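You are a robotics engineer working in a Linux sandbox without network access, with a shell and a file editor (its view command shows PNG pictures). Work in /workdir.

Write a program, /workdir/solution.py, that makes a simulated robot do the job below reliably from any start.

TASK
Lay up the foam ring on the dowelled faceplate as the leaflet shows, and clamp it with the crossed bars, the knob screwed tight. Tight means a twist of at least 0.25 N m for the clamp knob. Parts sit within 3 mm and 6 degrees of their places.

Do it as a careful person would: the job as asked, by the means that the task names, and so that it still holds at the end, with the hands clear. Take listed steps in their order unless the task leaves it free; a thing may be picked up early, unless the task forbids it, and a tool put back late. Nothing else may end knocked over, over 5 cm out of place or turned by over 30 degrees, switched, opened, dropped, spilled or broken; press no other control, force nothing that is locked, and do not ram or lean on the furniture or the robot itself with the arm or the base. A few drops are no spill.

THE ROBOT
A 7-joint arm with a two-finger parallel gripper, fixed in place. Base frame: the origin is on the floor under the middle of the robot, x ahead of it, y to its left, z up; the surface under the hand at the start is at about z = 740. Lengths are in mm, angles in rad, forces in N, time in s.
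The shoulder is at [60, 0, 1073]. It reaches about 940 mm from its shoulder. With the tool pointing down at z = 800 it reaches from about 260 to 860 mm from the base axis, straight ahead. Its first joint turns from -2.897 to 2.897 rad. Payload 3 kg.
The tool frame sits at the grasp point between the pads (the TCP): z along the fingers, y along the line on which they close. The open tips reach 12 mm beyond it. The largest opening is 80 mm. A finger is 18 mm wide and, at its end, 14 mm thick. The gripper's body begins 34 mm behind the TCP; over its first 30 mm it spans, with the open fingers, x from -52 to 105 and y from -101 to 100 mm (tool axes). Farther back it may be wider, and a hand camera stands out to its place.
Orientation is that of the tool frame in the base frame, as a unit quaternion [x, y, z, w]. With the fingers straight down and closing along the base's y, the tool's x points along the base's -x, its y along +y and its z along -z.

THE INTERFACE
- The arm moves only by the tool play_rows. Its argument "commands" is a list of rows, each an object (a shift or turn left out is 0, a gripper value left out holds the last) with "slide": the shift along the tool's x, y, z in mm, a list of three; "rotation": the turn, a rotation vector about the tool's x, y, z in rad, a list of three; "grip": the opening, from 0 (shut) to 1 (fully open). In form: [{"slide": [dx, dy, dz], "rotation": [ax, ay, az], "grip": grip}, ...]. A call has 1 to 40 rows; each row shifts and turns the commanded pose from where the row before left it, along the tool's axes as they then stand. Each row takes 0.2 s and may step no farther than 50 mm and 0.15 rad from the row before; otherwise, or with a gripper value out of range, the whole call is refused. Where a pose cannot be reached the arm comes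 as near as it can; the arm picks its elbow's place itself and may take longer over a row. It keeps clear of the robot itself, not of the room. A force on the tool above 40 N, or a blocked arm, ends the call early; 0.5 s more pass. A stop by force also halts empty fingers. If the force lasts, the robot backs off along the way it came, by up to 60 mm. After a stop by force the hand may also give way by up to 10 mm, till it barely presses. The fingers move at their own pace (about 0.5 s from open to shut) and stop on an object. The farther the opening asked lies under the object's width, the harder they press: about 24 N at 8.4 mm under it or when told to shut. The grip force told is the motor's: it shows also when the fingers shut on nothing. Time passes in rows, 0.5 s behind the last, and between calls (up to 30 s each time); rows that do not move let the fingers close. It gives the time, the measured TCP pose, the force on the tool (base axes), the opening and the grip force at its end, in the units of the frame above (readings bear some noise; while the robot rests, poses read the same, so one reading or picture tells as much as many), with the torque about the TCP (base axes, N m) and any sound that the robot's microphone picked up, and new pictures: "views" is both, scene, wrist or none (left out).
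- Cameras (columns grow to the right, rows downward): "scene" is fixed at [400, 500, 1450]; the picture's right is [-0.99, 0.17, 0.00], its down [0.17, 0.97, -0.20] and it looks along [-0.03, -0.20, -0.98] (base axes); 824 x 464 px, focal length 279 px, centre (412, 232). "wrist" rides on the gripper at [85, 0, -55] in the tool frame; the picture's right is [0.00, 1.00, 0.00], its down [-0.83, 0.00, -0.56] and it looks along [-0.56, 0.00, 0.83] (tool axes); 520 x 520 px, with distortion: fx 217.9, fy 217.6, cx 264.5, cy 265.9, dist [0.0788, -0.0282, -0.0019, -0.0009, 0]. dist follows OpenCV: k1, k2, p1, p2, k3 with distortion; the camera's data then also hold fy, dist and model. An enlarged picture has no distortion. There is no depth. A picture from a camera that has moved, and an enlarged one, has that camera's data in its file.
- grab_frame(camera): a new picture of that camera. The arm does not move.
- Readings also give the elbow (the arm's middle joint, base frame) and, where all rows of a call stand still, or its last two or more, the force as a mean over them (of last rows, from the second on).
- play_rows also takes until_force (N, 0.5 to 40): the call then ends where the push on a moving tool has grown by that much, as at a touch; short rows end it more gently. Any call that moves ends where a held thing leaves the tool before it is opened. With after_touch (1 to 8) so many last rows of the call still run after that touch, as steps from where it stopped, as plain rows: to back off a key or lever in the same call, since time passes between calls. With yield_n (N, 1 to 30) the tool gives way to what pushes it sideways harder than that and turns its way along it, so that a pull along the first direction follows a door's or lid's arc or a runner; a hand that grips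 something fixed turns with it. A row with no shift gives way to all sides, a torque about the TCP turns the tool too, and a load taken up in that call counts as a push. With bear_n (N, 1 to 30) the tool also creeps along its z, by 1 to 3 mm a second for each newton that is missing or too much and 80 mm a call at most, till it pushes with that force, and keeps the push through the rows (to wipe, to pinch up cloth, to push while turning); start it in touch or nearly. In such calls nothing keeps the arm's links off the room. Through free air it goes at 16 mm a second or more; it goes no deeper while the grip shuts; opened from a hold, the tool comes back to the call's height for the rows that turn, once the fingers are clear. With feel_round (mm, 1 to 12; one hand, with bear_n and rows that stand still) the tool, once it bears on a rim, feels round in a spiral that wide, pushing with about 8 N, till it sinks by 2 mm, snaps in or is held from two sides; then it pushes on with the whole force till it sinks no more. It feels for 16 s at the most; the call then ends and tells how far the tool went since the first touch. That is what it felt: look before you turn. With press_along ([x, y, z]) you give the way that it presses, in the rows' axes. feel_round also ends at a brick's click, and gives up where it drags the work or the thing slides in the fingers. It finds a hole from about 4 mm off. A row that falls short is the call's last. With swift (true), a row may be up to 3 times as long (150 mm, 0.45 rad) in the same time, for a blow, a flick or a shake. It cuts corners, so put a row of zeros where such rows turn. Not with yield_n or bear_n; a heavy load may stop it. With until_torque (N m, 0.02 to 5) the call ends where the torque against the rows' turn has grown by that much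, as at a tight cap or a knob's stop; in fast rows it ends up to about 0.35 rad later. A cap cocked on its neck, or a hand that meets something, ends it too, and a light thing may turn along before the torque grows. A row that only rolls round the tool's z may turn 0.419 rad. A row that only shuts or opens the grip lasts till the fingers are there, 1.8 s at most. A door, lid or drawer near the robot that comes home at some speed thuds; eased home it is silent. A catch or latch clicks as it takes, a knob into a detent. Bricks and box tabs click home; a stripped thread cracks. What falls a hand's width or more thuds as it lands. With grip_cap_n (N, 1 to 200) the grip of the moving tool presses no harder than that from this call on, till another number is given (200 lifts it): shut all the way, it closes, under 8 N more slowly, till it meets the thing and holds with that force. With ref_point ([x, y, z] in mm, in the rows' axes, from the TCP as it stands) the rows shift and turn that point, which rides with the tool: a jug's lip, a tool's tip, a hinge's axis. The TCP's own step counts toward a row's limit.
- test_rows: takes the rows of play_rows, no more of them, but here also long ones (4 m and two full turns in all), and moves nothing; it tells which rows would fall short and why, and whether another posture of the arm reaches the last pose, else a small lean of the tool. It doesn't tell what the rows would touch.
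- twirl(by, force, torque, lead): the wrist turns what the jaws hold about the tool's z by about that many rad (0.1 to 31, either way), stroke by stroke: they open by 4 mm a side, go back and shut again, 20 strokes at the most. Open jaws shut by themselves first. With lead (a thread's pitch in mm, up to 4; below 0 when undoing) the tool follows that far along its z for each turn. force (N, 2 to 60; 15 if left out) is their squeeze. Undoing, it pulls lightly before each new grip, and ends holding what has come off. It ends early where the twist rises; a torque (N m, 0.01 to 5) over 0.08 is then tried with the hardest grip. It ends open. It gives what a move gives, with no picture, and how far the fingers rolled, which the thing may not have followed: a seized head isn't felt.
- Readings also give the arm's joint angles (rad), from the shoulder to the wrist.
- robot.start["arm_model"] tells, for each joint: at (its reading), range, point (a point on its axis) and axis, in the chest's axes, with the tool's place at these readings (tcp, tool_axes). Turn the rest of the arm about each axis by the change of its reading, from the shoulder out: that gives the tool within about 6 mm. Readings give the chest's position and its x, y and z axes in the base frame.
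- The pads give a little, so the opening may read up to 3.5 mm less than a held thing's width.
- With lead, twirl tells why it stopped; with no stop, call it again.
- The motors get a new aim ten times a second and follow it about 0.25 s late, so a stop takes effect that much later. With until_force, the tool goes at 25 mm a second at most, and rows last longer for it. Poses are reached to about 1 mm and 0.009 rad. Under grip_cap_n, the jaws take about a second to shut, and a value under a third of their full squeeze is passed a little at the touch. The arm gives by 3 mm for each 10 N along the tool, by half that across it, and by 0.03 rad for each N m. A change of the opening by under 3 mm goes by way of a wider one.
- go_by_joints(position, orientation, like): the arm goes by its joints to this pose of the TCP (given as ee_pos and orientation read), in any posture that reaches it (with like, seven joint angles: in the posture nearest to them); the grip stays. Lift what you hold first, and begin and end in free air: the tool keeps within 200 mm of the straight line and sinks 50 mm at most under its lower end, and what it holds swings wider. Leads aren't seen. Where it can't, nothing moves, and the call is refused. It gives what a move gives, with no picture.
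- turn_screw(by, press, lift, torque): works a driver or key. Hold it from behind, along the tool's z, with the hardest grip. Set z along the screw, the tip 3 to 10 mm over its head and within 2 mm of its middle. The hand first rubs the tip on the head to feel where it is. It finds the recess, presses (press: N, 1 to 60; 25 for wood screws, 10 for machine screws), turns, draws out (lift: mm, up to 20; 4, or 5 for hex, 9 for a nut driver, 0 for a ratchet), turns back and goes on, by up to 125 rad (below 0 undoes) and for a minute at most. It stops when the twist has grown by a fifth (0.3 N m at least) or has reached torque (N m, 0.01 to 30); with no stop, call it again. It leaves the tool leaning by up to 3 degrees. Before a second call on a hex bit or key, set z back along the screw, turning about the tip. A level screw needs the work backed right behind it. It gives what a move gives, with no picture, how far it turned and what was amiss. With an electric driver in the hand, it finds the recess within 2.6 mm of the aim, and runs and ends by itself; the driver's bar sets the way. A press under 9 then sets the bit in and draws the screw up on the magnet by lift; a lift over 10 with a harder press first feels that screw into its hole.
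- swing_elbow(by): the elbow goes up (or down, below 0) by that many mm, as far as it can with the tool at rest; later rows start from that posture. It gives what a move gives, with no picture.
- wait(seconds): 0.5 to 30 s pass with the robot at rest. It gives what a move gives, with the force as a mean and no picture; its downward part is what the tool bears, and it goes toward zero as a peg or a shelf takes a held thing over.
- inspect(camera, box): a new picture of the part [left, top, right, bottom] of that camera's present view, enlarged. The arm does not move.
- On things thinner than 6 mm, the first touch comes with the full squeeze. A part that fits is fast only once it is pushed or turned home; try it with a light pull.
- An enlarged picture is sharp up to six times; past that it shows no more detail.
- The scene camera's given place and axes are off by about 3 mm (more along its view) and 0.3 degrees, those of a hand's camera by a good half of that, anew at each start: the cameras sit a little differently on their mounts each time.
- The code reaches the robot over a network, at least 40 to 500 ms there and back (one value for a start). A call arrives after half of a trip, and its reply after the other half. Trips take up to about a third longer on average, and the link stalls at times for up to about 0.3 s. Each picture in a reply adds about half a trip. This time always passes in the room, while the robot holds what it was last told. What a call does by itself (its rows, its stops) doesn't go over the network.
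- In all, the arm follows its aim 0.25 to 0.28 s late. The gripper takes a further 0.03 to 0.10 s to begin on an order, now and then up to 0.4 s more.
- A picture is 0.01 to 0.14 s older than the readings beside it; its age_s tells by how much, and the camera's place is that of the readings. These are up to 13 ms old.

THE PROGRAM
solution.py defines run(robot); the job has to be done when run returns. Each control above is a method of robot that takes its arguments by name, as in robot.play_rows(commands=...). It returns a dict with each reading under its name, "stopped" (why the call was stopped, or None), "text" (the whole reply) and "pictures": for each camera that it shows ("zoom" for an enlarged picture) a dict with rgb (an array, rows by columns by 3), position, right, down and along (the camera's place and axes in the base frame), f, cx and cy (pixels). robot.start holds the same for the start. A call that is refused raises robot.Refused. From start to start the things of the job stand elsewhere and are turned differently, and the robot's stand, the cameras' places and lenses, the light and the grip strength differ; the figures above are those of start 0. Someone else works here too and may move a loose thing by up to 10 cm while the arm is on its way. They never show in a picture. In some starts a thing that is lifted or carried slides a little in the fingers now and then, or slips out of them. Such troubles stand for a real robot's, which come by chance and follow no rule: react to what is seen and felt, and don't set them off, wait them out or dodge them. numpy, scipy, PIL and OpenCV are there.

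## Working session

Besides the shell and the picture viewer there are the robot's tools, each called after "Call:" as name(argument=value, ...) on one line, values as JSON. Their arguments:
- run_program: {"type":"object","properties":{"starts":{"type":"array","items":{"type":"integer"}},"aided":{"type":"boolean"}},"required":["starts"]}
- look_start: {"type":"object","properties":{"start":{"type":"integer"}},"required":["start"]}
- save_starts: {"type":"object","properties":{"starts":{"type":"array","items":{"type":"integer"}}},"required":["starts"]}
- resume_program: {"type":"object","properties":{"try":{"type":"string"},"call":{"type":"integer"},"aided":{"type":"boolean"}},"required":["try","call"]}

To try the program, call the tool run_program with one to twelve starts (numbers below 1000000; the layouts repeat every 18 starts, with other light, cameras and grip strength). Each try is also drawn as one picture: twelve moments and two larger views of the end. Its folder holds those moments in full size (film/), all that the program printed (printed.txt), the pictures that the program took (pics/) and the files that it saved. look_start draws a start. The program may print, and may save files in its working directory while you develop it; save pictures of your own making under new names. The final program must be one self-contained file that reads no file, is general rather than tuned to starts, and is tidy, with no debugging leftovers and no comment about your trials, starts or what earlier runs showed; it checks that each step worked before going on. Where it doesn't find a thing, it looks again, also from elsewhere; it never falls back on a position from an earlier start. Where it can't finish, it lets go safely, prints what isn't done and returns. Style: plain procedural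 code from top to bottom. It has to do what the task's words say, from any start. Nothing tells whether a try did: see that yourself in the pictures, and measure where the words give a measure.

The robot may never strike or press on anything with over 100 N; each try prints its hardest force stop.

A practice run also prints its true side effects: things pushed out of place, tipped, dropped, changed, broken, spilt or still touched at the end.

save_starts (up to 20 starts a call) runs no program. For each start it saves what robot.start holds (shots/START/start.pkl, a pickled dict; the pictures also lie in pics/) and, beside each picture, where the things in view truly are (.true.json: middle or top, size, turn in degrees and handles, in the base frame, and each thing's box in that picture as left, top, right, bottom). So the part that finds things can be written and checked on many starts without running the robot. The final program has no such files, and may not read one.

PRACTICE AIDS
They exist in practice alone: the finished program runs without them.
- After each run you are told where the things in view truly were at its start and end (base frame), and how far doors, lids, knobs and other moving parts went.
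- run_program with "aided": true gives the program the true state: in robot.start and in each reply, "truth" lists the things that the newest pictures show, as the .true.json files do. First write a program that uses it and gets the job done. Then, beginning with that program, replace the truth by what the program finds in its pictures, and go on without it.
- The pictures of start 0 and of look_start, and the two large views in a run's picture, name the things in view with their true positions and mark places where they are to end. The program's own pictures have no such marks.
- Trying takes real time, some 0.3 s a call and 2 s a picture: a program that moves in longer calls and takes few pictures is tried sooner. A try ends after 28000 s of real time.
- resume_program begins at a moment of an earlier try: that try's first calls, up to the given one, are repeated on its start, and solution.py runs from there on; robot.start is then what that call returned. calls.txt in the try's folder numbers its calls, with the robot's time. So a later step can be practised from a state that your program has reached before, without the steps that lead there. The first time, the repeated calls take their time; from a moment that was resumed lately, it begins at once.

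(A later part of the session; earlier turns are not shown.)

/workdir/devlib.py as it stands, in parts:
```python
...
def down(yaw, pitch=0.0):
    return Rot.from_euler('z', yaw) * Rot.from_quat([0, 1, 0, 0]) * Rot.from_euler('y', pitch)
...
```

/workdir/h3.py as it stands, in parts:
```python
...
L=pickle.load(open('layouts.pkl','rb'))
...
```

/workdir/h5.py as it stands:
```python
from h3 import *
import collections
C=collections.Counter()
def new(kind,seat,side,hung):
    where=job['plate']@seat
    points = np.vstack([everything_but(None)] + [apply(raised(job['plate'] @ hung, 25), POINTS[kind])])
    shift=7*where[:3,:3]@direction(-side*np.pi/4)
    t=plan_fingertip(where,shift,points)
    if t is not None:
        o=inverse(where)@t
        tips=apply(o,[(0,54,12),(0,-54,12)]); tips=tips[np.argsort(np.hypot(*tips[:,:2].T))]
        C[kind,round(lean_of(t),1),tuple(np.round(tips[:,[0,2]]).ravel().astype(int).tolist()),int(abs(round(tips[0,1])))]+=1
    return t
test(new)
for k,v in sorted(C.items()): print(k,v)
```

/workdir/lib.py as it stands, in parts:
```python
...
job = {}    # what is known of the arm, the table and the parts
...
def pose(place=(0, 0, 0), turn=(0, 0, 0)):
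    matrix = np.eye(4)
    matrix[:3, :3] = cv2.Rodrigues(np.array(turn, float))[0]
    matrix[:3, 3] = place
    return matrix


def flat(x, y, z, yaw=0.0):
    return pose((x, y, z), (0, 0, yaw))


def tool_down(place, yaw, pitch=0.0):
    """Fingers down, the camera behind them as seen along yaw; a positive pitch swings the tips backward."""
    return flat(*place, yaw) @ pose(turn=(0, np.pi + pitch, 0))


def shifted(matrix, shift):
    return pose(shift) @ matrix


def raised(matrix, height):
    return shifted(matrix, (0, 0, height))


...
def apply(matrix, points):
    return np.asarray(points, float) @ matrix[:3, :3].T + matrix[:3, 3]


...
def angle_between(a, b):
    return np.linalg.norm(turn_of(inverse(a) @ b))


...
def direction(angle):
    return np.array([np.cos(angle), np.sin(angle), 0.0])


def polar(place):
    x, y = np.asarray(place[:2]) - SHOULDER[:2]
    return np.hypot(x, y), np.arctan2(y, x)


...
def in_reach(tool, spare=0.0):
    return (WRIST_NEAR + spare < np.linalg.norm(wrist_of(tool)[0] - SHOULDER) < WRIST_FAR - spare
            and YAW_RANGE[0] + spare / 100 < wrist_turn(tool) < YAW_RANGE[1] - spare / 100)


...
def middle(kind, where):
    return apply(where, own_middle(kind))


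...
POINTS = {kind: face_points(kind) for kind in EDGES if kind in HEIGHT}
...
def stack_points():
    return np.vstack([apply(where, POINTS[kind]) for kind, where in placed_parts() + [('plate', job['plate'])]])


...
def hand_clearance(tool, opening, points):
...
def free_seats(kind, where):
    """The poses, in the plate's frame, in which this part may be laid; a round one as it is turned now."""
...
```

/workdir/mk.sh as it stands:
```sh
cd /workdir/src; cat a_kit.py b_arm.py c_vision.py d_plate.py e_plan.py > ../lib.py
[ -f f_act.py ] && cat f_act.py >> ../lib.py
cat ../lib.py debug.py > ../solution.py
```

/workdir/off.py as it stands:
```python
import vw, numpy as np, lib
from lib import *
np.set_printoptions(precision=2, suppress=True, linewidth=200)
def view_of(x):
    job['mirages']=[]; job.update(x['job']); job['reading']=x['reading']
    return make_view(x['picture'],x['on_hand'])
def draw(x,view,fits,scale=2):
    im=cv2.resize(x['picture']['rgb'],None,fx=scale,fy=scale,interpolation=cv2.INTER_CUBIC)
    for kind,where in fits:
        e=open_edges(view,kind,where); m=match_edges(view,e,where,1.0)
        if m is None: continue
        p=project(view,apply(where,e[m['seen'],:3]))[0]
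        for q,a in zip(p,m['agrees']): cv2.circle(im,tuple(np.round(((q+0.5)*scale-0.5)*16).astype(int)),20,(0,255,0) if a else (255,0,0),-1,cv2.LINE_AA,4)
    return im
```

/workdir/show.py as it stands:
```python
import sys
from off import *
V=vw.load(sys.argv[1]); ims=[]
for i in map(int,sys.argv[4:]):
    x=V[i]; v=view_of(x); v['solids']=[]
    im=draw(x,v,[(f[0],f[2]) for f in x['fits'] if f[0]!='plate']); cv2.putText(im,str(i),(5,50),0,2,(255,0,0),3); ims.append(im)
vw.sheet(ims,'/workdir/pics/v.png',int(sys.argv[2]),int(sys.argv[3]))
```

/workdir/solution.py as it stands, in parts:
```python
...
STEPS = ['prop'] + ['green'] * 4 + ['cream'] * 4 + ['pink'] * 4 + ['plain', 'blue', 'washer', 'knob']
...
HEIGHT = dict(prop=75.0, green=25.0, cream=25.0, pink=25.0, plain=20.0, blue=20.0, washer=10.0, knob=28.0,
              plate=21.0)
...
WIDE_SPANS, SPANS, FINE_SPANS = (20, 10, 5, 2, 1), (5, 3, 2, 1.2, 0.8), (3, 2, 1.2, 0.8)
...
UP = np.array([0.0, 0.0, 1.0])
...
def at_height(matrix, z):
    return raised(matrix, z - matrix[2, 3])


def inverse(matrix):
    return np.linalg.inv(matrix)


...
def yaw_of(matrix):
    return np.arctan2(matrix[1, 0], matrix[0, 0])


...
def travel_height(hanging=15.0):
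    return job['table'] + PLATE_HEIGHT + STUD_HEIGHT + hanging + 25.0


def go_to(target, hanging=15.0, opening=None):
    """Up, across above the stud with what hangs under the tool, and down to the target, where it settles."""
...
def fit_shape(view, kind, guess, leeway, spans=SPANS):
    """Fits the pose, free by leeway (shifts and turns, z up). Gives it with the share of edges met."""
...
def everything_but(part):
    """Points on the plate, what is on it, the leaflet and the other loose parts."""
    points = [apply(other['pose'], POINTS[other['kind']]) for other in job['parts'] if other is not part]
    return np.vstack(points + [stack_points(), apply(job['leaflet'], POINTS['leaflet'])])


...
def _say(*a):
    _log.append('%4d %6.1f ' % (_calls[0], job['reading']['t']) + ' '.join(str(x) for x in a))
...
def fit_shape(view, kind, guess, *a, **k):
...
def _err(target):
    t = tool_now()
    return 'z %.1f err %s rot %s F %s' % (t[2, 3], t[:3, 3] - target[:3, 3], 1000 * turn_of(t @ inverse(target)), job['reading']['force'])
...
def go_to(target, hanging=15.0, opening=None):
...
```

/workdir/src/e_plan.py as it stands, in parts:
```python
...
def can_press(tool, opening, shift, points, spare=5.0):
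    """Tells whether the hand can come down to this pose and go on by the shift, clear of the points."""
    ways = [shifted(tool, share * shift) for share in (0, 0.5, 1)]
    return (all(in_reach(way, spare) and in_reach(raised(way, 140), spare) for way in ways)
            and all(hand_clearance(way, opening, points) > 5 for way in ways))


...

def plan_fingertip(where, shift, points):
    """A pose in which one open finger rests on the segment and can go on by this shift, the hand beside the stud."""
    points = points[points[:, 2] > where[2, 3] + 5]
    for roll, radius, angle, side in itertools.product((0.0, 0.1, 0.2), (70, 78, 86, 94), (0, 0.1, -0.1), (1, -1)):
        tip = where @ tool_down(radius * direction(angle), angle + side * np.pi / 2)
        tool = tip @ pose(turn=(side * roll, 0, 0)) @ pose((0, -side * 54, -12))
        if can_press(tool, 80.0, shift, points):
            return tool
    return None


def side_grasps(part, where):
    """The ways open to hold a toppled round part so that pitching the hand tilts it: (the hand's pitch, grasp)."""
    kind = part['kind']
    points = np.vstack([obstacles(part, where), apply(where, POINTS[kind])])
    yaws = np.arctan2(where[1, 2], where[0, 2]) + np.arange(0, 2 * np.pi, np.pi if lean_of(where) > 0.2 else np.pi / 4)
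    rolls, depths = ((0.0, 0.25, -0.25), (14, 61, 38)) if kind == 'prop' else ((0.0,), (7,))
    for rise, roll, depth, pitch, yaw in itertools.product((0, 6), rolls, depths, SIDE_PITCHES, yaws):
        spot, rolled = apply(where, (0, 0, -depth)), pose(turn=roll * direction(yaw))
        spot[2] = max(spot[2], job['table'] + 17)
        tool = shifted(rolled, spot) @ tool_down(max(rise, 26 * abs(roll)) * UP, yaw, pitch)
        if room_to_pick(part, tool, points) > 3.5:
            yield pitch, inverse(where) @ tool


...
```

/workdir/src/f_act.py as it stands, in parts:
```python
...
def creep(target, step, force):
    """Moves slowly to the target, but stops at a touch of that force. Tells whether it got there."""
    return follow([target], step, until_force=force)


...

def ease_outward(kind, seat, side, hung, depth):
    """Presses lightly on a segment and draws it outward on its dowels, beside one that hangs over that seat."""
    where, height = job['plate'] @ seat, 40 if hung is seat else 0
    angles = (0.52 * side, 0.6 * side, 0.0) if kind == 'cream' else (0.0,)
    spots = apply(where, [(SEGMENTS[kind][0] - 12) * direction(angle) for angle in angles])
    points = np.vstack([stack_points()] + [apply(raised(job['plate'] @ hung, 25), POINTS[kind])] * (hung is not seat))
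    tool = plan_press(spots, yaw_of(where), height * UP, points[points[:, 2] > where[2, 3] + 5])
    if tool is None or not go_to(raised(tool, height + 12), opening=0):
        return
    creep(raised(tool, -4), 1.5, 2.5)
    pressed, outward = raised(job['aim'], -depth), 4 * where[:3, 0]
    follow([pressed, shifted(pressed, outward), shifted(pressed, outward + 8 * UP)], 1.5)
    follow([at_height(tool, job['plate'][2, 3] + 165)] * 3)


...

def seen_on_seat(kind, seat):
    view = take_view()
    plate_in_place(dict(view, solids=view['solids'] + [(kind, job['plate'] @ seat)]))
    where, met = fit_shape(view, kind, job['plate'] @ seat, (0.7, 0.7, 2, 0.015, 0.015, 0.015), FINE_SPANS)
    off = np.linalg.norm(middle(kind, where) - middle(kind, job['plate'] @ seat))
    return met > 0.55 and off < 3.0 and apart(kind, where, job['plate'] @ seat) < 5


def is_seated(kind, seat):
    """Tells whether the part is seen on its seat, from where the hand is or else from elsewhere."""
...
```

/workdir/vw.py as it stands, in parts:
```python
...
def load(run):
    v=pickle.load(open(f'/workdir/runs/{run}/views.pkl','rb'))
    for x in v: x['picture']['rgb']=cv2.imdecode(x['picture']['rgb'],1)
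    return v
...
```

```bash
cd /workdir; cat > h6.py <<'E'
from h3 import *
import collections
res=collections.defaultdict(list); cases=0
for i in (3,6,7,11):
    plate=L[i][0]
    job.update(table=740.,plate=plate,leaflet=plate@flat(285,0,-21),placed=[('prop',flat(0,0,75))],parts=[])
    seats=free_seats('green',np.eye(4))
    s=min(seats,key=lambda s:polar(middle('green',plate@s))[0])
    for hung in [h for h in seats if 1<angle_between(s,h)<2][:1]:
        cases+=1
        job['placed']=[('prop',flat(0,0,75))]+[('green',x) for x in seats if x is not hung]
        where=plate@s
        points = np.vstack([stack_points()] + [apply(raised(job['plate'] @ hung, 25), POINTS['green'])]); points=points[points[:,2]>where[2,3]+5]
        for radius,ang,skew,roll,pitch,side in itertools.product((78,86,94,102),(0,0.15,-0.15),(0,0.2,-0.2,0.4,-0.4),(0,0.1,0.2,0.3,0.4),(0,0.2,-0.2,0.4,-0.4),(1,-1)):
            tip = where @ tool_down(radius * direction(ang), skew + side * np.pi / 2,pitch)
            tool = tip @ pose(turn=(side * roll, 0, 0)) @ pose((9*np.sign(pitch), -side * 54, -12))
            if in_reach(tool,5) and in_reach(raised(tool,140),5):
                c=hand_clearance(tool,80.0,points)
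                if c>4: res[radius,ang,skew,roll,pitch,side].append(round(float(c),1))
print(cases)
for k,v in sorted(res.items(),key=lambda kv:(-len(kv[1]),-min(kv[1])))[:30]: print(k,v)
E
time python3 h6.py
```

```text
4
(102, 0, 0.2, 0.1, 0.2, 1) [6.3, 6.3, 6.3, 6.3]
(102, 0, 0.2, 0.1, -0.2, -1) [6.3, 6.3, 6.3, 6.3]
(102, 0, 0.2, 0.2, 0.2, 1) [6.3, 6.3, 6.3, 6.3]
(102, 0, 0.2, 0.2, -0.2, -1) [6.3, 6.3, 6.3, 6.3]
(86, 0, 0, 0.2, 0, 1) [6.0, 6.1, 6.0, 6.0]
(86, 0, 0, 0.2, 0, -1) [6.0, 6.0, 6.0, 6.0]
(94, 0, 0, 0.2, 0, 1) [6.0, 6.1, 6.0, 6.0]
(94, 0, 0, 0.2, 0, -1) [6.0, 6.0, 6.0, 6.0]
(94, 0, 0, 0.3, 0, 1) [6.0, 6.1, 6.0, 6.0]
(94, 0, 0, 0.3, 0, -1) [6.0, 6.0, 6.0, 6.0]
(102, 0, 0, 0.3, 0, 1) [6.0, 6.1, 6.0, 6.0]
(102, 0, 0, 0.3, 0, -1) [6.0, 6.0, 6.0, 6.0]
(102, 0, 0, 0.4, 0, 1) [6.0, 6.0, 6.0, 6.0]
(102, 0, 0, 0.4, 0, -1) [6.0, 6.0, 6.0, 6.0]
(94, 0, 0.4, 0, 0.2, 1) [5.6, 5.6, 5.6, 5.6]
(94, 0, 0.4, 0, -0.2, -1) [5.6, 5.6, 5.6, 5.6]
(94, 0, 0.4, 0.1, 0.2, 1) [5.3, 5.3, 5.3, 5.3]
(94, 0, 0.4, 0.1, -0.2, -1) [5.3, 5.3, 5.3, 5.3]
(102, -0.15, 0.2, 0.1, 0.4, 1) [4.9, 4.9, 4.9, 4.9]
(102, -0.15, 0.2, 0.1, -0.4, -1) [4.9, 4.9, 4.9, 4.9]
(94, 0, 0.2, 0.1, 0.2, 1) [4.8, 4.8, 4.8, 4.8]
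(94, 0, 0.2, 0.1, -0.2, -1) [4.8, 4.8, 4.8, 4.8]
(86, -0.15, -0.4, 0.2, -0.2, -1) [4.7, 4.7, 4.7, 4.7]
(94, 0, 0.2, 0.2, 0.2, 1) [4.4, 4.4, 4.4, 4.4]
(94, 0, 0.2, 0.2, -0.2, -1) [4.4, 4.4, 4.4, 4.4]
(78, 0, 0.2, 0.1, 0, 1) [4.3, 4.3, 4.3, 4.3]
(78, 0, 0.2, 0.1, 0, -1) [4.3, 4.3, 4.3, 4.3]
(94, 0, 0.2, 0.3, 0.2, 1) [4.3, 4.3, 4.3, 4.3]
(94, 0, 0.2, 0.3, -0.2, -1) [4.3, 4.3, 4.3, 4.3]
(94, 0, -0.2, 0.3, 0.2, -1) [4.3, 4.3, 4.3, 4.3]
real	0m16.040s
user	0m16.128s
sys	0m0.076s
```

```bash
cd /workdir; python3 - <<'E'
p='src/e_plan.py'; s=open(p).read()
old=s[s.index('def plan_fingertip('):s.index('def side_grasps(')]
new='''def plan_fingertip(where, shift, points):
    """A pose in which one open finger rests on the segment and can go on by this shift, the hand beside the stud."""
    points = points[points[:, 2] > where[2, 3] + 5]
    rolls, radii, angles = (0.1, 0.2, 0.3), (78, 86, 94), (0.0, 0.55, -0.55)
    for roll, radius, angle, side in itertools.product(rolls, radii, angles, (1, -1)):
        tip = shifted(where, -shift / 2) @ tool_down(radius * direction(angle), angle + side * np.pi / 2)
        tool = tip @ pose(turn=(side * roll, 0, 0)) @ pose((0, -side * 54, -12))
        if can_press(tool, 80.0, shift, points):
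            return tool
    return None


'''
s=s.replace(old,new).replace("hand_clearance(way, opening, points) > 5 for","hand_clearance(way, opening, points) > 4 for")
open(p,'w').write(s)
E
sh mk.sh; sed -i 's/direction(-side\*np.pi\/4)/direction(-side*0.4)/' h5.py; time python3 h5.py
```

```text
0 r 443 []
1 r 536 []
2 r 482 []
3 r 433 []
4 r 478 []
5 r 462 []
6 r 407 []
7 r 438 []
8 r 476 []
9 r 529 []
10 r 526 []
11 r 435 []
12 r 490 []
13 r 487 []
14 r 450 []
15 r 448 []
16 r 488 []
17 r 474 []
0 432
('cream', np.float64(0.1), (63, 0, 155, 11), 39) 1
('cream', np.float64(0.1), (63, 0, 155, 11), 42) 1
('cream', np.float64(0.1), (75, 0, 182, 11), 1) 142
('green', np.float64(0.1), (83, 0, 190, 11), 1) 142
('green', np.float64(0.2), (83, 0, 189, 21), 1) 2
('pink', np.float64(0.1), (75, 0, 182, 11), 1) 142
('pink', np.float64(0.2), (75, 0, 181, 21), 1) 2
real	0m6.101s
user	0m6.199s
sys	0m0.112s
```

```bash
cd /workdir; python3 - <<'E'
p='src/f_act.py'; s=open(p).read()
old=s[s.index('def ease_outward('):s.index('def seen_on_seat(')]
new='''def ease_outward(seat, aside, depth, points):
    """Presses a fingertip on the segment at this seat and draws it outward, and a little aside, on its dowels."""
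    where = job['plate'] @ seat
    shift = 7 * direction(yaw_of(where) + aside)
    tool = plan_fingertip(where, shift, points)
    if tool is None or not go_to(at_height(tool, travel_height(0)), opening=80):
        return
    creep(raised(tool, 30), 4.0, 4)
    creep(raised(tool, -6), 1.5, 8)
    pressed = raised(job['aim'], -depth)
    follow([pressed, shifted(pressed, shift), shifted(pressed, shift + 8 * UP)], 1.5)
    follow([at_height(tool, travel_height(0))] * 3)


def settle(kind, seat):
    """Frees a segment that hangs on a neighbour's edge or sticks on the way down. Tells whether it then sits."""
    neighbours = [other for name, other in job['placed'] if name == kind and angle_between(seat, other) < 2]
    points, hung = everything_but(None), apply(raised(job['plate'] @ seat, HEIGHT[kind]), POINTS[kind])
    for aside, depth in ((0.4, 3.5), (0.0, 4.5), (0.4, 5.5), (0.2, 2.5)):
        for other in neighbours:
            ease_outward(other, aside * np.sign(yaw_of(inverse(seat) @ other)), depth, np.vstack([points, hung]))
        ease_outward(seat, 0.0, depth, points)
        if is_seated(kind, seat):
            return True
    return False


'''
s=s.replace(old,new)
open(p,'w').write(s)
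E
cat resumev.py; cat > mkset.py <<'E'
import sys,pickle,os,re
os.system('sh /workdir/mk.sh')
from off import *
run=sys.argv[1]; nth=int(sys.argv[2]) if len(sys.argv)>2 else 0
V=vw.load(run); seen=[]; last=None
for l in open(f'runs/{run}/log.txt').read().split('\n'):
    m=re.search(r'VIEW (\d+)',l)
    if m: last=int(m.group(1))
    if 'NOT SEATED' in l:
        x=V[last]; n=len(x['job']['placed'])
        if n not in [s[0] for s in seen]: seen.append((n,last,int(l.split()[0])))
n,last,call=seen[nth]; x=V[last]; v=view_of(x); kind=STEPS[n]
best=max(((max(fit_shape(v,kind,raised(job['plate']@seat,z),(1,1,3,0.04,0.04,0.02),FINE_SPANS)[1] for z in range(0,40,4)),seat) for seat in free_seats(kind,np.eye(4))),key=lambda f:f[0])[1]
s=open('solution.py').read()+'''
def look_round():
    state, kind, seat = _pickle.loads(%r)
    job.update(state)
    print('settled', settle(kind, seat))
    return False
_follow3 = follow
def follow(path, *a, **k):
    if len(path) == 3 and a == (1.5,):
        _follow3(path[:1], *a); _say('pressed', _err(path[0]), job['reading']['ft_torque'])
        _follow3(path[1:2], *a); _say('dragged', _err(path[1]), job['reading']['ft_torque'])
        return _follow3(path[2:], *a)
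    return _follow3(path, *a, **k)
'''%pickle.dumps((x['job'],kind,best))
open('solution.py','w').write(s); print('resume',run,'at call',call,kind)
E
python3 mkset.py 033_start108
```

```text
import sys,pickle,os,vw
os.system('sh /workdir/mk.sh')
x=vw.load(sys.argv[1])[int(sys.argv[2])]
st=(x['call'],x['fits'],x['job'])
s=open('/workdir/solution.py').read()
s+='''
def _run(robot):
    _calls[0], fits, state = _pickle.loads(%r)
    job.update(state, robot=robot)
    job.setdefault('mirages', []); [p.setdefault('seen_from', p['pose'][:3, 3] + 300 * UP) for p in job['parts']]
    job['reading'] = robot.start if 'ee_pos' in robot.start else robot.wait(seconds=0.5)
'''%pickle.dumps(st)+''.join('    '+l+'\n' for l in sys.stdin.read().splitlines())
open('/workdir/solution.py','w').write(s); print('resume at call',st[0])
resume 033_start108 at call 147 green
```

Call:
resume_program(try="033_start108", call=147)

```text
start 108: the program ran to its end; ended at 348 s after 28 calls; force stops 0; side effects: none; picture: runs/034_start108/film.png
truly, at the start (base frame, mm): green foam segment middle [352.0, 443.0, 752.0], turned 0.0 degrees; green foam segment middle [553.0, 540.0, 752.0], turned -1.0 degrees; green foam segment middle [310.0, -194.0, 752.0], turned 85.0 degrees; green foam segment middle [538.0, 75.0, 752.0], turned -179.0 degrees; cream foam segment middle [350.0, 530.0, 752.0], turned 2.0 degrees; cream foam segment middle [559.0, 643.0, 752.0], turned -13.0 degrees; cream foam segment middle [361.0, 90.0, 752.0], turned 179.0 degrees; cream foam segment middle [535.0, -10.0, 752.0], turned 179.0 degrees; pink foam segment middle [367.0, 639.0, 752.0], turned -17.0 degrees; pink foam segment middle [530.0, 436.0, 752.0], turned 3.0 degrees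; pink foam segment middle [369.0, -9.0, 752.0], turned 176.0 degrees; pink foam segment middle [449.0, -88.0, 752.0], turned 178.0 degrees; centre prop middle [673.0, 355.0, 777.0], turned -169.0 degrees; plain clamp bar middle [414.0, 787.0, 750.0], turned -176.0 degrees; blue clamp bar middle [573.0, -245.0, 750.0], turned -82.0 degrees; thick washer middle [584.0, 148.0, 745.0], turned -115.0 degrees
truly, at the end (base frame, mm): green foam segment middle [365.0, 206.0, 774.0], turned 135.0 degrees; green foam segment middle [475.0, 205.0, 774.0], turned -135.0 degrees; green foam segment middle [475.0, 315.0, 774.0], turned -45.0 degrees; green foam segment middle [365.0, 314.0, 774.0], turned 45.0 degrees; cream foam segment middle [350.0, 530.0, 752.0], turned 2.0 degrees; cream foam segment middle [559.0, 643.0, 752.0], turned -13.0 degrees; cream foam segment middle [361.0, 90.0, 752.0], turned 179.0 degrees; cream foam segment middle [535.0, -10.0, 752.0], turned 179.0 degrees; pink foam segment middle [367.0, 639.0, 752.0], turned -17.0 degrees; pink foam segment middle [530.0, 436.0, 752.0], turned 3.0 degrees; pink foam segment middle [369.0, -9.0, 752.0], turned 176.0 degrees; pink foam segment middle [449.0, -88.0, 752.0], turned 178.0 degrees; centre prop middle [419.0, 260.0, 799.0], turned -80.0 degrees; plain clamp bar middle [414.0, 787.0, 750.0], turned -176.0 degrees; blue clamp bar middle [573.0, -245.0, 750.0], turned -82.0 degrees; thick washer middle [584.0, 148.0, 745.0], turned -115.0 degrees
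settled True
Not done: green, cream, cream, cream, cream, pink, pink, pink, pink, plain, blue, washer, knob
cpu 0 views 1 placed 4
```

```bash
cd /workdir; cut -c1-200 runs/034_start108/log.txt; python3 mkset.py 033_start114
```

```text
   2  281.0 creep True z 834.2 err [-0.81 -0.47  0.41] rot [-7.26  2.64 -3.52] F [0.1, 0.7, -0.4]
   3  286.5 creep False z 804.2 err [0.19 1.33 6.41] rot [ 5.2  -4.35  3.37] F [-0.8, 0.6, 0.6]
   4  287.9 pressed z 803.6 err [ 0.  -0.8  2.9] rot [ 10.77 -10.81   2.61] F [-3.4, -1.9, 10.0] [0.36, -0.34, 0.05]
   5  289.6 dragged z 803.5 err [2.78 0.84 2.8 ] rot [  8.61 -10.32  -6.26] F [6.1, 3.8, 12.4] [0.55, -0.61, -0.2]
   7  291.3 WAIT [318.4, 160.9, 806.3] [318.6, 160.9, 806.3] [-0.972, -0.44, 1.822, 2.852, 1.0, 0.527, 0.667] [-0.972, -0.442, 1.822, 2.852, 1.0, 0.529, 0.667]
  11  307.7 creep True z 832.5 err [-0.14  0.56 -1.29] rot [-1.06 -1.58  0.69] F [-0.1, -0.4, -1.0]
  12  313.0 creep False z 804.3 err [-1.64 -1.04  6.51] rot [-1.7   7.33  0.98] F [-1.4, 0.2, 1.8]
  13  314.4 pressed z 804.0 err [0.2 0.  3.2] rot [-5.51  2.38 -1.94] F [-1.0, -0.3, 7.1] [-0.28, 0.27, -0.02]
  14  316.1 dragged z 803.7 err [-0.52 -2.29  2.9 ] rot [-9.39  3.67  4.3 ] F [-4.8, -9.1, 12.4] [-0.58, 0.51, 0.17]
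  19  329.4 creep True z 835.2 err [-0.    0.56  1.41] rot [0.44 4.87 0.21] F [0.0, 0.4, 0.2]
  20  335.1 creep False z 804.3 err [ 0.8  -0.14  6.51] rot [1.21 3.02 0.3 ] F [0.1, -0.6, 1.8]
  21  336.4 pressed z 803.8 err [0.2 0.  3. ] rot [6.58 5.   1.9 ] F [-2.0, -1.6, 11.1] [0.38, 0.45, 0.1]
  23  338.1 WAIT [519.0, 163.4, 803.5] [519.0, 163.4, 803.4] [-0.393, 0.466, 0.653, 2.389, -0.845, 0.466, 0.192] [-0.393, 0.466, 0.653, 2.389, -0.845, 0.466, 0.19]
  23  340.3 dragged z 803.4 err [-3.36  3.64  2.6 ] rot [13.96  8.07  2.04] F [-8.5, 6.3, 13.1] [0.56, 0.69, 0.07]
  25  342.1 WAIT [524.0, 157.5, 806.3] [524.0, 157.9, 806.4] [-0.365, 0.449, 0.625, 2.382, -0.883, 0.48, 0.23] [-0.365, 0.449, 0.625, 2.382, -0.883, 0.48, 0.23]
  27  346.0 VIEW 0 seen_on_seat
  27  346.0   fit plate_in_place plate met 0.88 [-0.33 -0.09  0.  ] [ 0.    0.   -0.16] at [420.64 260.07 761.46]
  27  346.0   fit seen_on_seat green met 0.91 [ 0.61 -0.4   0.84] [-0.21  0.85  0.03] at [477.19 203.57 787.3 ]
  27  346.0 settle SETTLE True
resume 033_start114 at call 171 green
```

View /workdir/runs/034_start108/film.png

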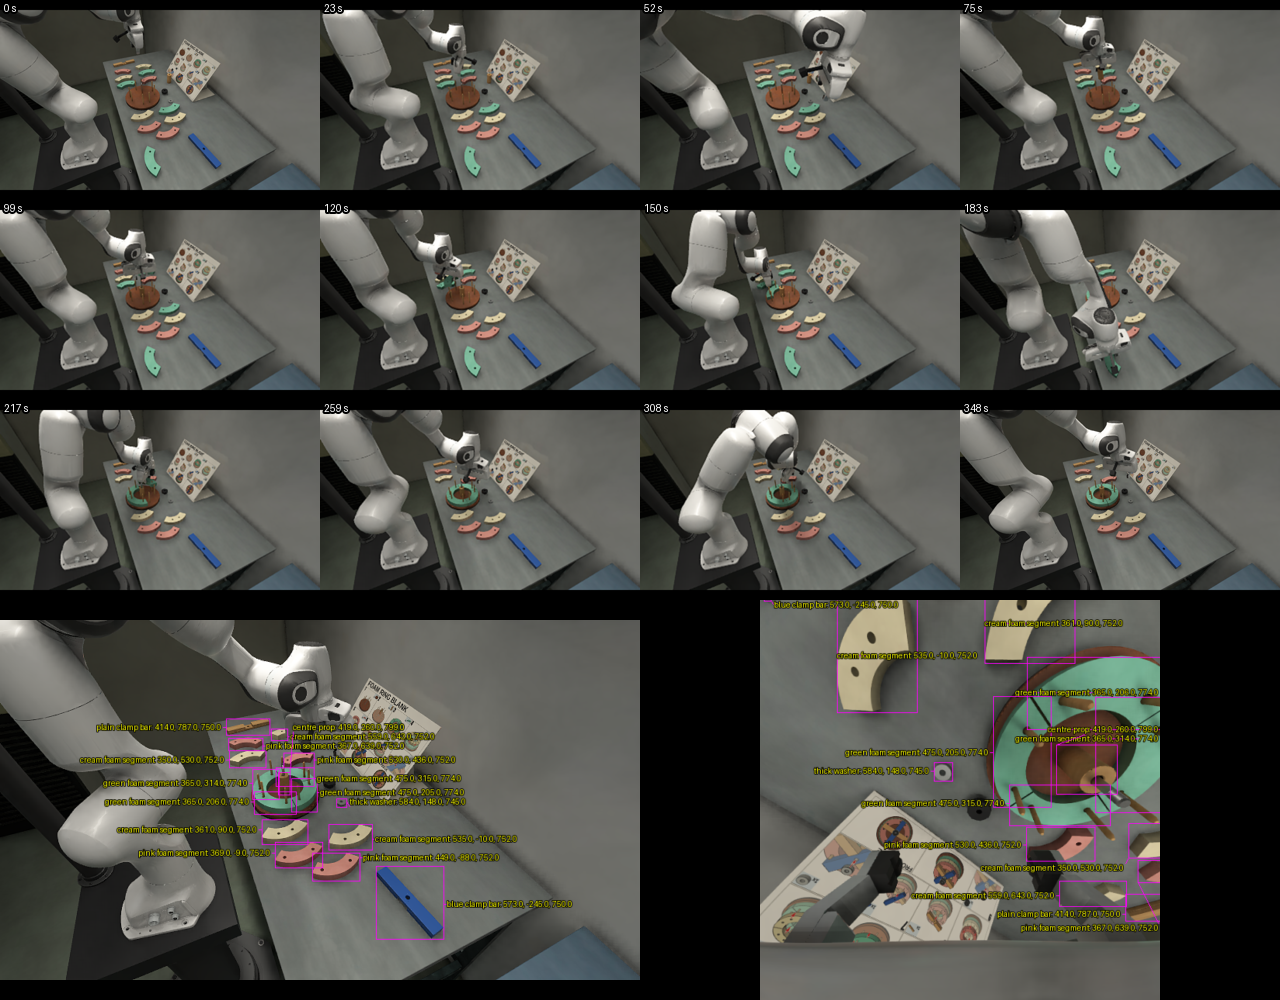

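```bash
cd /workdir; python3 - <<'E'
p='src/f_act.py'; s=open(p).read()
s=s.replace("shift = 7 * direction(yaw_of(where) + aside)","shift = 9 * direction(yaw_of(where) + aside)").replace("((0.4, 3.5), (0.0, 4.5), (0.4, 5.5), (0.2, 2.5))","((0.35, 3.5), (0.0, 2.5), (0.35, 4.5), (0.0, 3.5))")
open(p,'w').write(s)
s=open('mkset.py').read()
s=s.replace("    print('settled', settle(kind, seat))","    job.setdefault('mirages', []); job.setdefault('carried', None)\n    print('seated before', seen_on_seat(kind, seat), 'settled', settle(kind, seat))")
open('mkset.py','w').write(s)
E
sh mk.sh; sed -i 's/shift=7\*/shift=9*/; s/side\*0.4/side*0.35/' h5.py; python3 h5.py | tail -9; python3 mkset.py 033_start114
```

```text
17 r 474 []
0 432
('cream', np.float64(0.1), (62, 0, 154, 11), 39) 1
('cream', np.float64(0.1), (69, 0, 161, 11), 46) 1
('cream', np.float64(0.1), (74, 0, 181, 11), 2) 142
('green', np.float64(0.1), (82, 0, 189, 11), 2) 142
('green', np.float64(0.2), (82, 0, 188, 21), 2) 2
('pink', np.float64(0.1), (74, 0, 181, 11), 2) 142
('pink', np.float64(0.2), (74, 0, 180, 21), 2) 2
resume 033_start114 at call 171 green
```

Call:
resume_program(try="033_start114", call=171)

```text
start 114: the program ran to its end; ended at 576 s after 114 calls; force stops 1, the hardest at 40 N; side effects: none; picture: runs/035_start114/film.png
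truly, at the start (base frame, mm): green foam segment middle [525.0, 28.0, 752.0], turned -54.0 degrees; green foam segment middle [889.0, 153.0, 752.0], turned 162.0 degrees; green foam segment middle [200.0, -440.0, 752.0], turned -41.0 degrees; green foam segment middle [409.0, -384.0, 752.0], turned 133.0 degrees; cream foam segment middle [587.0, 92.0, 752.0], turned -43.0 degrees; cream foam segment middle [693.0, -22.0, 752.0], turned -138.0 degrees; cream foam segment middle [248.0, -217.0, 752.0], turned 150.0 degrees; cream foam segment middle [322.0, -424.0, 752.0], turned 143.0 degrees; pink foam segment middle [647.0, 149.0, 752.0], turned -45.0 degrees; pink foam segment middle [730.0, -131.0, 752.0], turned -150.0 degrees; pink foam segment middle [95.0, -304.0, 752.0], turned 41.0 degrees; pink foam segment middle [422.0, -581.0, 752.0], turned 54.0 degrees; centre prop middle [542.0, -306.0, 777.0], turned 137.0 degrees; plain clamp bar middle [771.0, 131.0, 750.0], turned -43.0 degrees; blue clamp bar middle [74.0, -511.0, 750.0], turned 169.0 degrees; thick washer middle [619.0, -242.0, 745.0], turned -20.0 degrees
truly, at the end (base frame, mm): green foam segment middle [525.0, 28.0, 752.0], turned -54.0 degrees; green foam segment middle [445.0, -71.0, 774.0], turned 0.0 degrees; green foam segment middle [422.0, -297.0, 763.0], turned 171.0 degrees; green foam segment middle [523.0, -148.0, 774.0], turned -90.0 degrees; cream foam segment middle [587.0, 92.0, 752.0], turned -43.0 degrees; cream foam segment middle [693.0, -22.0, 752.0], turned -138.0 degrees; cream foam segment middle [248.0, -217.0, 752.0], turned 150.0 degrees; cream foam segment middle [322.0, -424.0, 752.0], turned 143.0 degrees; pink foam segment middle [647.0, 149.0, 752.0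], turned -45.0 degrees; pink foam segment middle [730.0, -131.0, 752.0], turned -150.0 degrees; pink foam segment middle [95.0, -304.0, 752.0], turned 41.0 degrees; pink foam segment middle [422.0, -581.0, 752.0], turned 54.0 degrees; centre prop middle [445.0, -148.0, 799.0], turned 92.0 degrees; plain clamp bar middle [771.0, 131.0, 750.0], turned -43.0 degrees; blue clamp bar middle [74.0, -511.0, 750.0], turned 169.0 degrees; thick washer middle [619.0, -242.0, 745.0], turned -20.0 degrees
seated before False settled False
Not done: green, cream, cream, cream, cream, pink, pink, pink, pink, plain, blue, washer, knob
cpu 3 views 13 placed 4
```

```bash
cd /workdir; n=$(grep -n "do_step plain" runs/033_start116/log.txt | cut -d: -f1); tail -n +$n runs/033_start116/log.txt | cut -c1-210 | head -120
```

```text
 354  559.8 do_step plain True ==========
 356  565.1 VIEW 77 look_closely
 356  565.1   fit look_closely blue met 0.93 [ 0.03 -0.01  0.  ] [ 0.    0.   -0.02] at [ 460.76 -213.38  760.4 ]
 357  567.1 creep True z 782.6 err [ 0.07 -0.51  2.2 ] rot [-3.39  2.12  2.04] F [0.3, 0.6, 0.0]
 358  569.1 creep True z 762.8 err [0.67 0.09 1.4 ] rot [ 4.45 -0.43 -6.86] F [-0.8, 0.7, -0.2]
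 359  570.3 creep True z 759.2 err [0.67 0.09 0.8 ] rot [-3.39  2.12  2.04] F [0.2, 0.4, -0.2]
 360  571.8 set_grip 0.0 -> 33.6
 361  571.8 VIEW 78 first_hold
 361  571.8   fit first_hold blue met 0.85 [ 0.14 -0.02  0.  ] [ 0.   0.  -0.3] at [ 461.25 -212.98  760.4 ]
 361  571.8   fit fit_held blue met 0.90 [ 1.02 -0.02 -1.12] [-0.05 -0.28  0.12] at [ 460.83 -212.06  759.28]
 361  571.8 first_hold misjudged [-1.02 -0.03  1.12]
 361  571.8 pick blue True lean 0.00 turn 2.45 r 421
 362  574.1 follow SHORT z 930.0 err [-1.47 -0.26  1.1 ] rot [ 2.33 -3.82  0.01] F [0.2, 0.7, 0.0] | stopped in row 4: the held thing left the tool; th
 363  575.4 set_grip 42.0 -> 42.4
 367  581.9 VIEW 79 fell_on_pins
 367  581.9 fell_on_pins FELL False
 369  584.4 VIEW 80 look_over
 371  588.8 VIEW 81 look_over
 371  588.8 find_parts FALLEN blue []
 371  588.8 update_parts missing ['blue'] n 2
 373  608.4 VIEW 82 look_over
 373  608.4 find_parts FALLEN blue []
 373  608.4 update_parts missing ['blue'] n 2
 375  627.0 VIEW 83 look_over
 375  627.0 find_parts FALLEN blue []
 375  627.0 update_parts missing ['blue'] n 2
 377  633.5 VIEW 84 look_over
 377  633.5 find_parts FALLEN blue []
 377  633.5 update_parts missing ['blue'] n 2
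 379  643.1 VIEW 85 look_over
 379  643.1 find_parts FALLEN blue []
 379  643.1 update_parts missing ['blue'] n 2
 381  662.2 VIEW 86 look_over
 381  662.2 find_parts FALLEN blue []
 381  662.2 update_parts missing ['blue'] n 2
 383  668.0 VIEW 87 look_over
 383  668.0 find_parts FALLEN blue []
 383  668.0 update_parts missing ['blue'] n 2
 385  675.1 VIEW 88 look_over
 385  675.1 find_parts FALLEN blue []
 385  675.1 update_parts missing ['blue'] n 2
 387  683.9 VIEW 89 look_over
 387  683.9 find_parts FALLEN blue []
 387  683.9 update_parts missing ['blue'] n 2
 389  692.8 VIEW 90 look_over
 389  692.8 find_parts FALLEN blue [(array([ 462.95, -178.65,  757.4 ]), 1.57, 0.9)]
 389  692.8 update_parts missing [] n 3
 389  692.8 stand_up STAND UP tilt 1.57 False
 391  708.8 VIEW 91 look_closely
 391  708.8   fit look_closely blue met 0.40 [2.03 0.   4.09] [ 0.   -0.46  0.  ] at [ 459.38 -177.62  733.4 ]
 391  708.8   fit look_closely blue met 0.67 [5.   7.57 1.84] [ 0.5   0.66 -0.83] at [ 464.01 -180.26  725.83]
 391  708.8   fit look_closely blue met 0.36 [5.28 0.   2.13] [ 0.    0.62 -0.  ] at [ 462.62 -181.37  741.4 ]
 391  708.8   fit look_closely blue met 0.61 [ 5.29 16.03  2.12] [ 1.09 -0.42 -0.79] at [ 467.6  -184.14  725.38]
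 391  708.8   fit look_closely blue met 0.67 [-0.22  0.    3.69] [ 0.    0.27 -0.  ] at [ 462.98 -176.13  749.4 ]
 391  708.8   fit look_closely blue met 0.93 [ 2.03 -6.22 -1.35] [ 0.1  -0.17  0.02] at [ 463.22 -178.56  755.62]
 391  708.8   fit look_closely blue met 0.67 [ 0.06  0.   -3.36] [ 0.    0.15 -0.  ] at [ 463.08 -180.83  765.4 ]
 391  708.8   fit look_closely blue met 0.93 [-1.69  9.63  1.53] [ 0.13 -0.02 -0.09] at [ 463.18 -178.56  755.78]
 391  708.8   fit look_closely blue met 0.30 [-0.99  0.   -0.69] [ 0.    0.25 -0.  ] at [ 467.13 -178.32  773.4 ]
 391  708.8   fit look_closely blue met 0.39 [-0.12  0.99  0.6 ] [-3.19  1.26 -4.52] at [ 467.52 -177.85  772.41]
 391  708.8   fit look_closely blue met 0.32 [ 2.46  0.   -3.8 ] [ 0.    0.48 -0.  ] at [ 469.61 -182.95  781.4 ]
 391  708.8   fit look_closely blue met 0.42 [-4.26 -6.47 -1.58] [-0.43 -0.15 -0.58] at [ 465.69 -180.64  787.87]
 391  708.8   fit look_closely blue met 0.41 [-2.13  1.88  0.  ] [ 0.    0.   -0.53] at [ 456.85 -179.97  760.4 ]
 391  708.8   fit look_closely blue met 0.44 [-1.63  0.05 -2.96] [-1.39 -2.2   0.09] at [ 455.87 -178.68  757.44]
 391  708.8   fit look_closely blue met 0.86 [0.03 0.   0.04] [ 0.    0.19 -0.  ] at [ 463.01 -178.65  757.4 ]
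 391  708.8   fit look_closely blue met 0.93 [0.05 1.72 0.21] [ 0.1  -0.08 -0.01] at [ 463.2  -178.56  755.68]
 392  712.2 creep True z 790.4 err [ 3.68  1.28 -0.76] rot [ 1.95 -0.43  2.19] F [-0.5, 0.1, 0.1]
 393  714.3 creep False z 785.9 err [4.58 1.78 4.74] rot [-7.81  1.71  2.19] F [0.4, -0.1, -0.1]
 397  719.4 VIEW 92 look_over
 397  719.4 update_parts missing [] n 3
 397  719.4 slide blue [-26.94 -22.35   0.  ] lean 0.00
 397  719.4 stand_up STAND UP tilt 1.57 False
 399  723.6 VIEW 93 look_closely
 399  723.6   fit look_closely blue met 0.38 [-9.05  0.    1.45] [ 0.   0.3 -0. ] at [ 443.78 -202.76  733.4 ]
 399  723.6   fit look_closely blue met 0.42 [-0.1  -5.98  1.62] [-3.86 -0.84 -7.88] at [ 444.97 -201.66  739.38]
 399  723.6   fit look_closely blue met 0.44 [-2.56  0.    1.14] [ 0.   -0.86  0.  ] at [ 444.46 -204.26  741.4 ]
 399  723.6   fit look_closely blue met 0.48 [-1.52  3.13  3.43] [-6.54 -0.55 -8.67] at [ 446.08 -200.89  738.28]
 399  723.6   fit look_closely blue met 0.55 [4.32 0.   2.18] [ 0.  -2.6  0. ] at [ 446.43 -205.22  749.4 ]
 399  723.6   fit look_closely blue met 0.47 [-3.09  5.04  1.81] [-6.19  1.29 -9.07] at [ 445.7  -201.72  744.36]
 399  723.6   fit look_closely blue met 0.41 [0.97 0.   5.18] [ 0.   -1.08  0.  ] at [ 440.19 -193.33  765.4 ]
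 399  723.6   fit look_closely blue met 0.92 [5.18 9.47 4.56] [-0.22 -2.21 -0.28] at [ 447.02 -194.31  755.93]
 399  723.6   fit look_closely blue met 0.43 [-1.52  0.    3.58] [ 0.  -1.2  0. ] at [ 434.18 -188.73  773.4 ]
 399  723.6   fit look_closely blue met 0.59 [ 7.4 12.9  5. ] [ 0.71 -1.48 -3.46] at [ 442.79 -191.08  760.5 ]
 399  723.6   fit look_closely blue met 0.55 [-2.02  0.    1.71] [ 0.   -1.92  0.  ] at [ 429.21 -185.84  781.4 ]
 399  723.6   fit look_closely blue met 0.73 [15.53 21.81  7.48] [ 1.8   0.43 -7.39] at [ 445.09 -192.54  759.6 ]
 399  723.6   fit look_closely blue met 0.42 [-2.45  3.83  0.  ] [0.   0.   3.36] at [ 436.57 -201.01  760.4 ]
 399  723.6   fit look_closely blue met 0.51 [ 1.34  2.55 -0.81] [-14.24   7.31   4.06] at [ 439.34 -200.26  759.6 ]
 399  723.6   fit look_closely blue met 0.41 [ 1.28  0.   -0.13] [-0.   -1.33  0.  ] at [ 439.5  -200.65  757.4 ]
 399  723.6   fit look_closely blue met 0.55 [-3.62 -0.65 -0.03] [  0.39   1.27 -11.16] at [ 437.11 -197.93  758.05]
 399  723.6 slide blue [-27.01 -22.25   0.  ] lean 0.00
 399  723.6 stand_up STAND UP tilt 1.57 False
 401  725.4 VIEW 94 look_closely
 401  725.4   fit look_closely blue met 0.45 [ 4.37  0.03 -1.62] [-0.01  2.16  0.01] at [ 464.53 -205.3   731.93]
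 401  725.4   fit look_closely blue met 0.77 [ -5.49 -21.01  -3.59] [ 5.38 -2.   -0.23] at [ 458.23 -203.34  752.93]
 401  725.4   fit look_closely blue met 0.46 [ 2.85  0.02 -2.16] [-0.    0.57  0.  ] at [ 457.86 -202.33  739.93]
 401  725.4   fit look_closely blue met 0.83 [ -5.87 -13.07  -1.46] [ 2.49 -0.33 -0.45] at [ 452.83 -198.88  752.98]
 401  725.4   fit look_closely blue met 0.70 [ 1.12  0.01 -0.85] [-0.    0.53  0.  ] at [ 452.4  -197.94  747.93]
 401  725.4   fit look_closely blue met 0.83 [ 1.   -5.1  -0.39] [ 2.35 -0.28 -0.49] at [ 452.78 -198.91  753.04]
 401  725.4   fit look_closely blue met 0.64 [ 0.12 -0.    0.87] [-0.    0.19  0.  ] at [ 442.5  -191.57  763.93]
 401  725.4   fit look_closely blue met 0.89 [4.79 7.73 1.2 ] [-0.04 -0.08 -0.42] at [ 446.63 -194.34  756.22]
 401  725.4   fit look_closely blue met 0.52 [-10.68  -0.05  -0.52] [ 0.   -0.36 -0.  ] at [ 428.9  -182.36  771.93]
 401  725.4   fit look_closely blue met 0.53 [ 2.25 14.45  2.24] [-7.06  0.71 -0.74] at [ 432.08 -182.56  757.49]
 401  725.4   fit look_closely blue met 0.41 [-11.48  -0.05  -0.5 ] [ 0.   -0.92 -0.  ] at [ 423.13 -179.53  779.93]
 401  725.4   fit look_closely blue met 0.53 [-5.34  6.35  0.49] [-2.75  0.68  1.05] at [ 419.81 -175.37  773.56]
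 401  725.4   fit look_closely blue met 0.46 [-4.61  0.17  0.  ] [0.   0.   0.04] at [ 440.6  -195.81  760.4 ]
 401  725.4   fit look_closely blue met 0.56 [-1.81 -1.35 -5.8 ] [-26.26  -1.04  -0.73] at [ 438.37 -195.4   754.61]
 401  725.4   fit look_closely blue met 0.89 [-0.13  0.   -0.28] [-0.    0.04  0.  ] at [ 446.73 -194.4   755.93]
 401  725.4   fit look_closely blue met 0.89 [-0.09 -0.13 -0.02] [-0.04  0.05 -0.32] at [ 446.66 -194.35  756.07]
 402  728.8 creep True z 789.6 err [ 0.18  0.66 -0.27] rot [-4.37 -0.97 -0.97] F [-0.2, 0.6, -0.2]
 403  730.6 creep False z 785.9 err [0.28 0.46 6.03] rot [-4.37 -0.97 -0.97] F [0.9, 0.4, -1.1]
 407  735.4 VIEW 95 look_over
 407  735.4 find_parts FALLEN blue []
 407  735.4 update_parts missing ['blue'] n 2
 407  735.4 slide blue [-25.69 -23.77   0.  ] lean 0.00
 409  759.2 VIEW 96 look_over
 409  759.2 find_parts FALLEN blue []
 409  759.2 update_parts missing ['blue'] n 2
 411  767.3 VIEW 97 look_over
 411  767.3 find_parts FALLEN blue []
 411  767.3 update_parts missing ['blue'] n 2
 413  777.2 VIEW 98 look_over
```

```bash
cd /workdir; python3 show.py 033_start116 3 480 80 81 82 83 90 91 92 94 95
```

```text
(no output)
```

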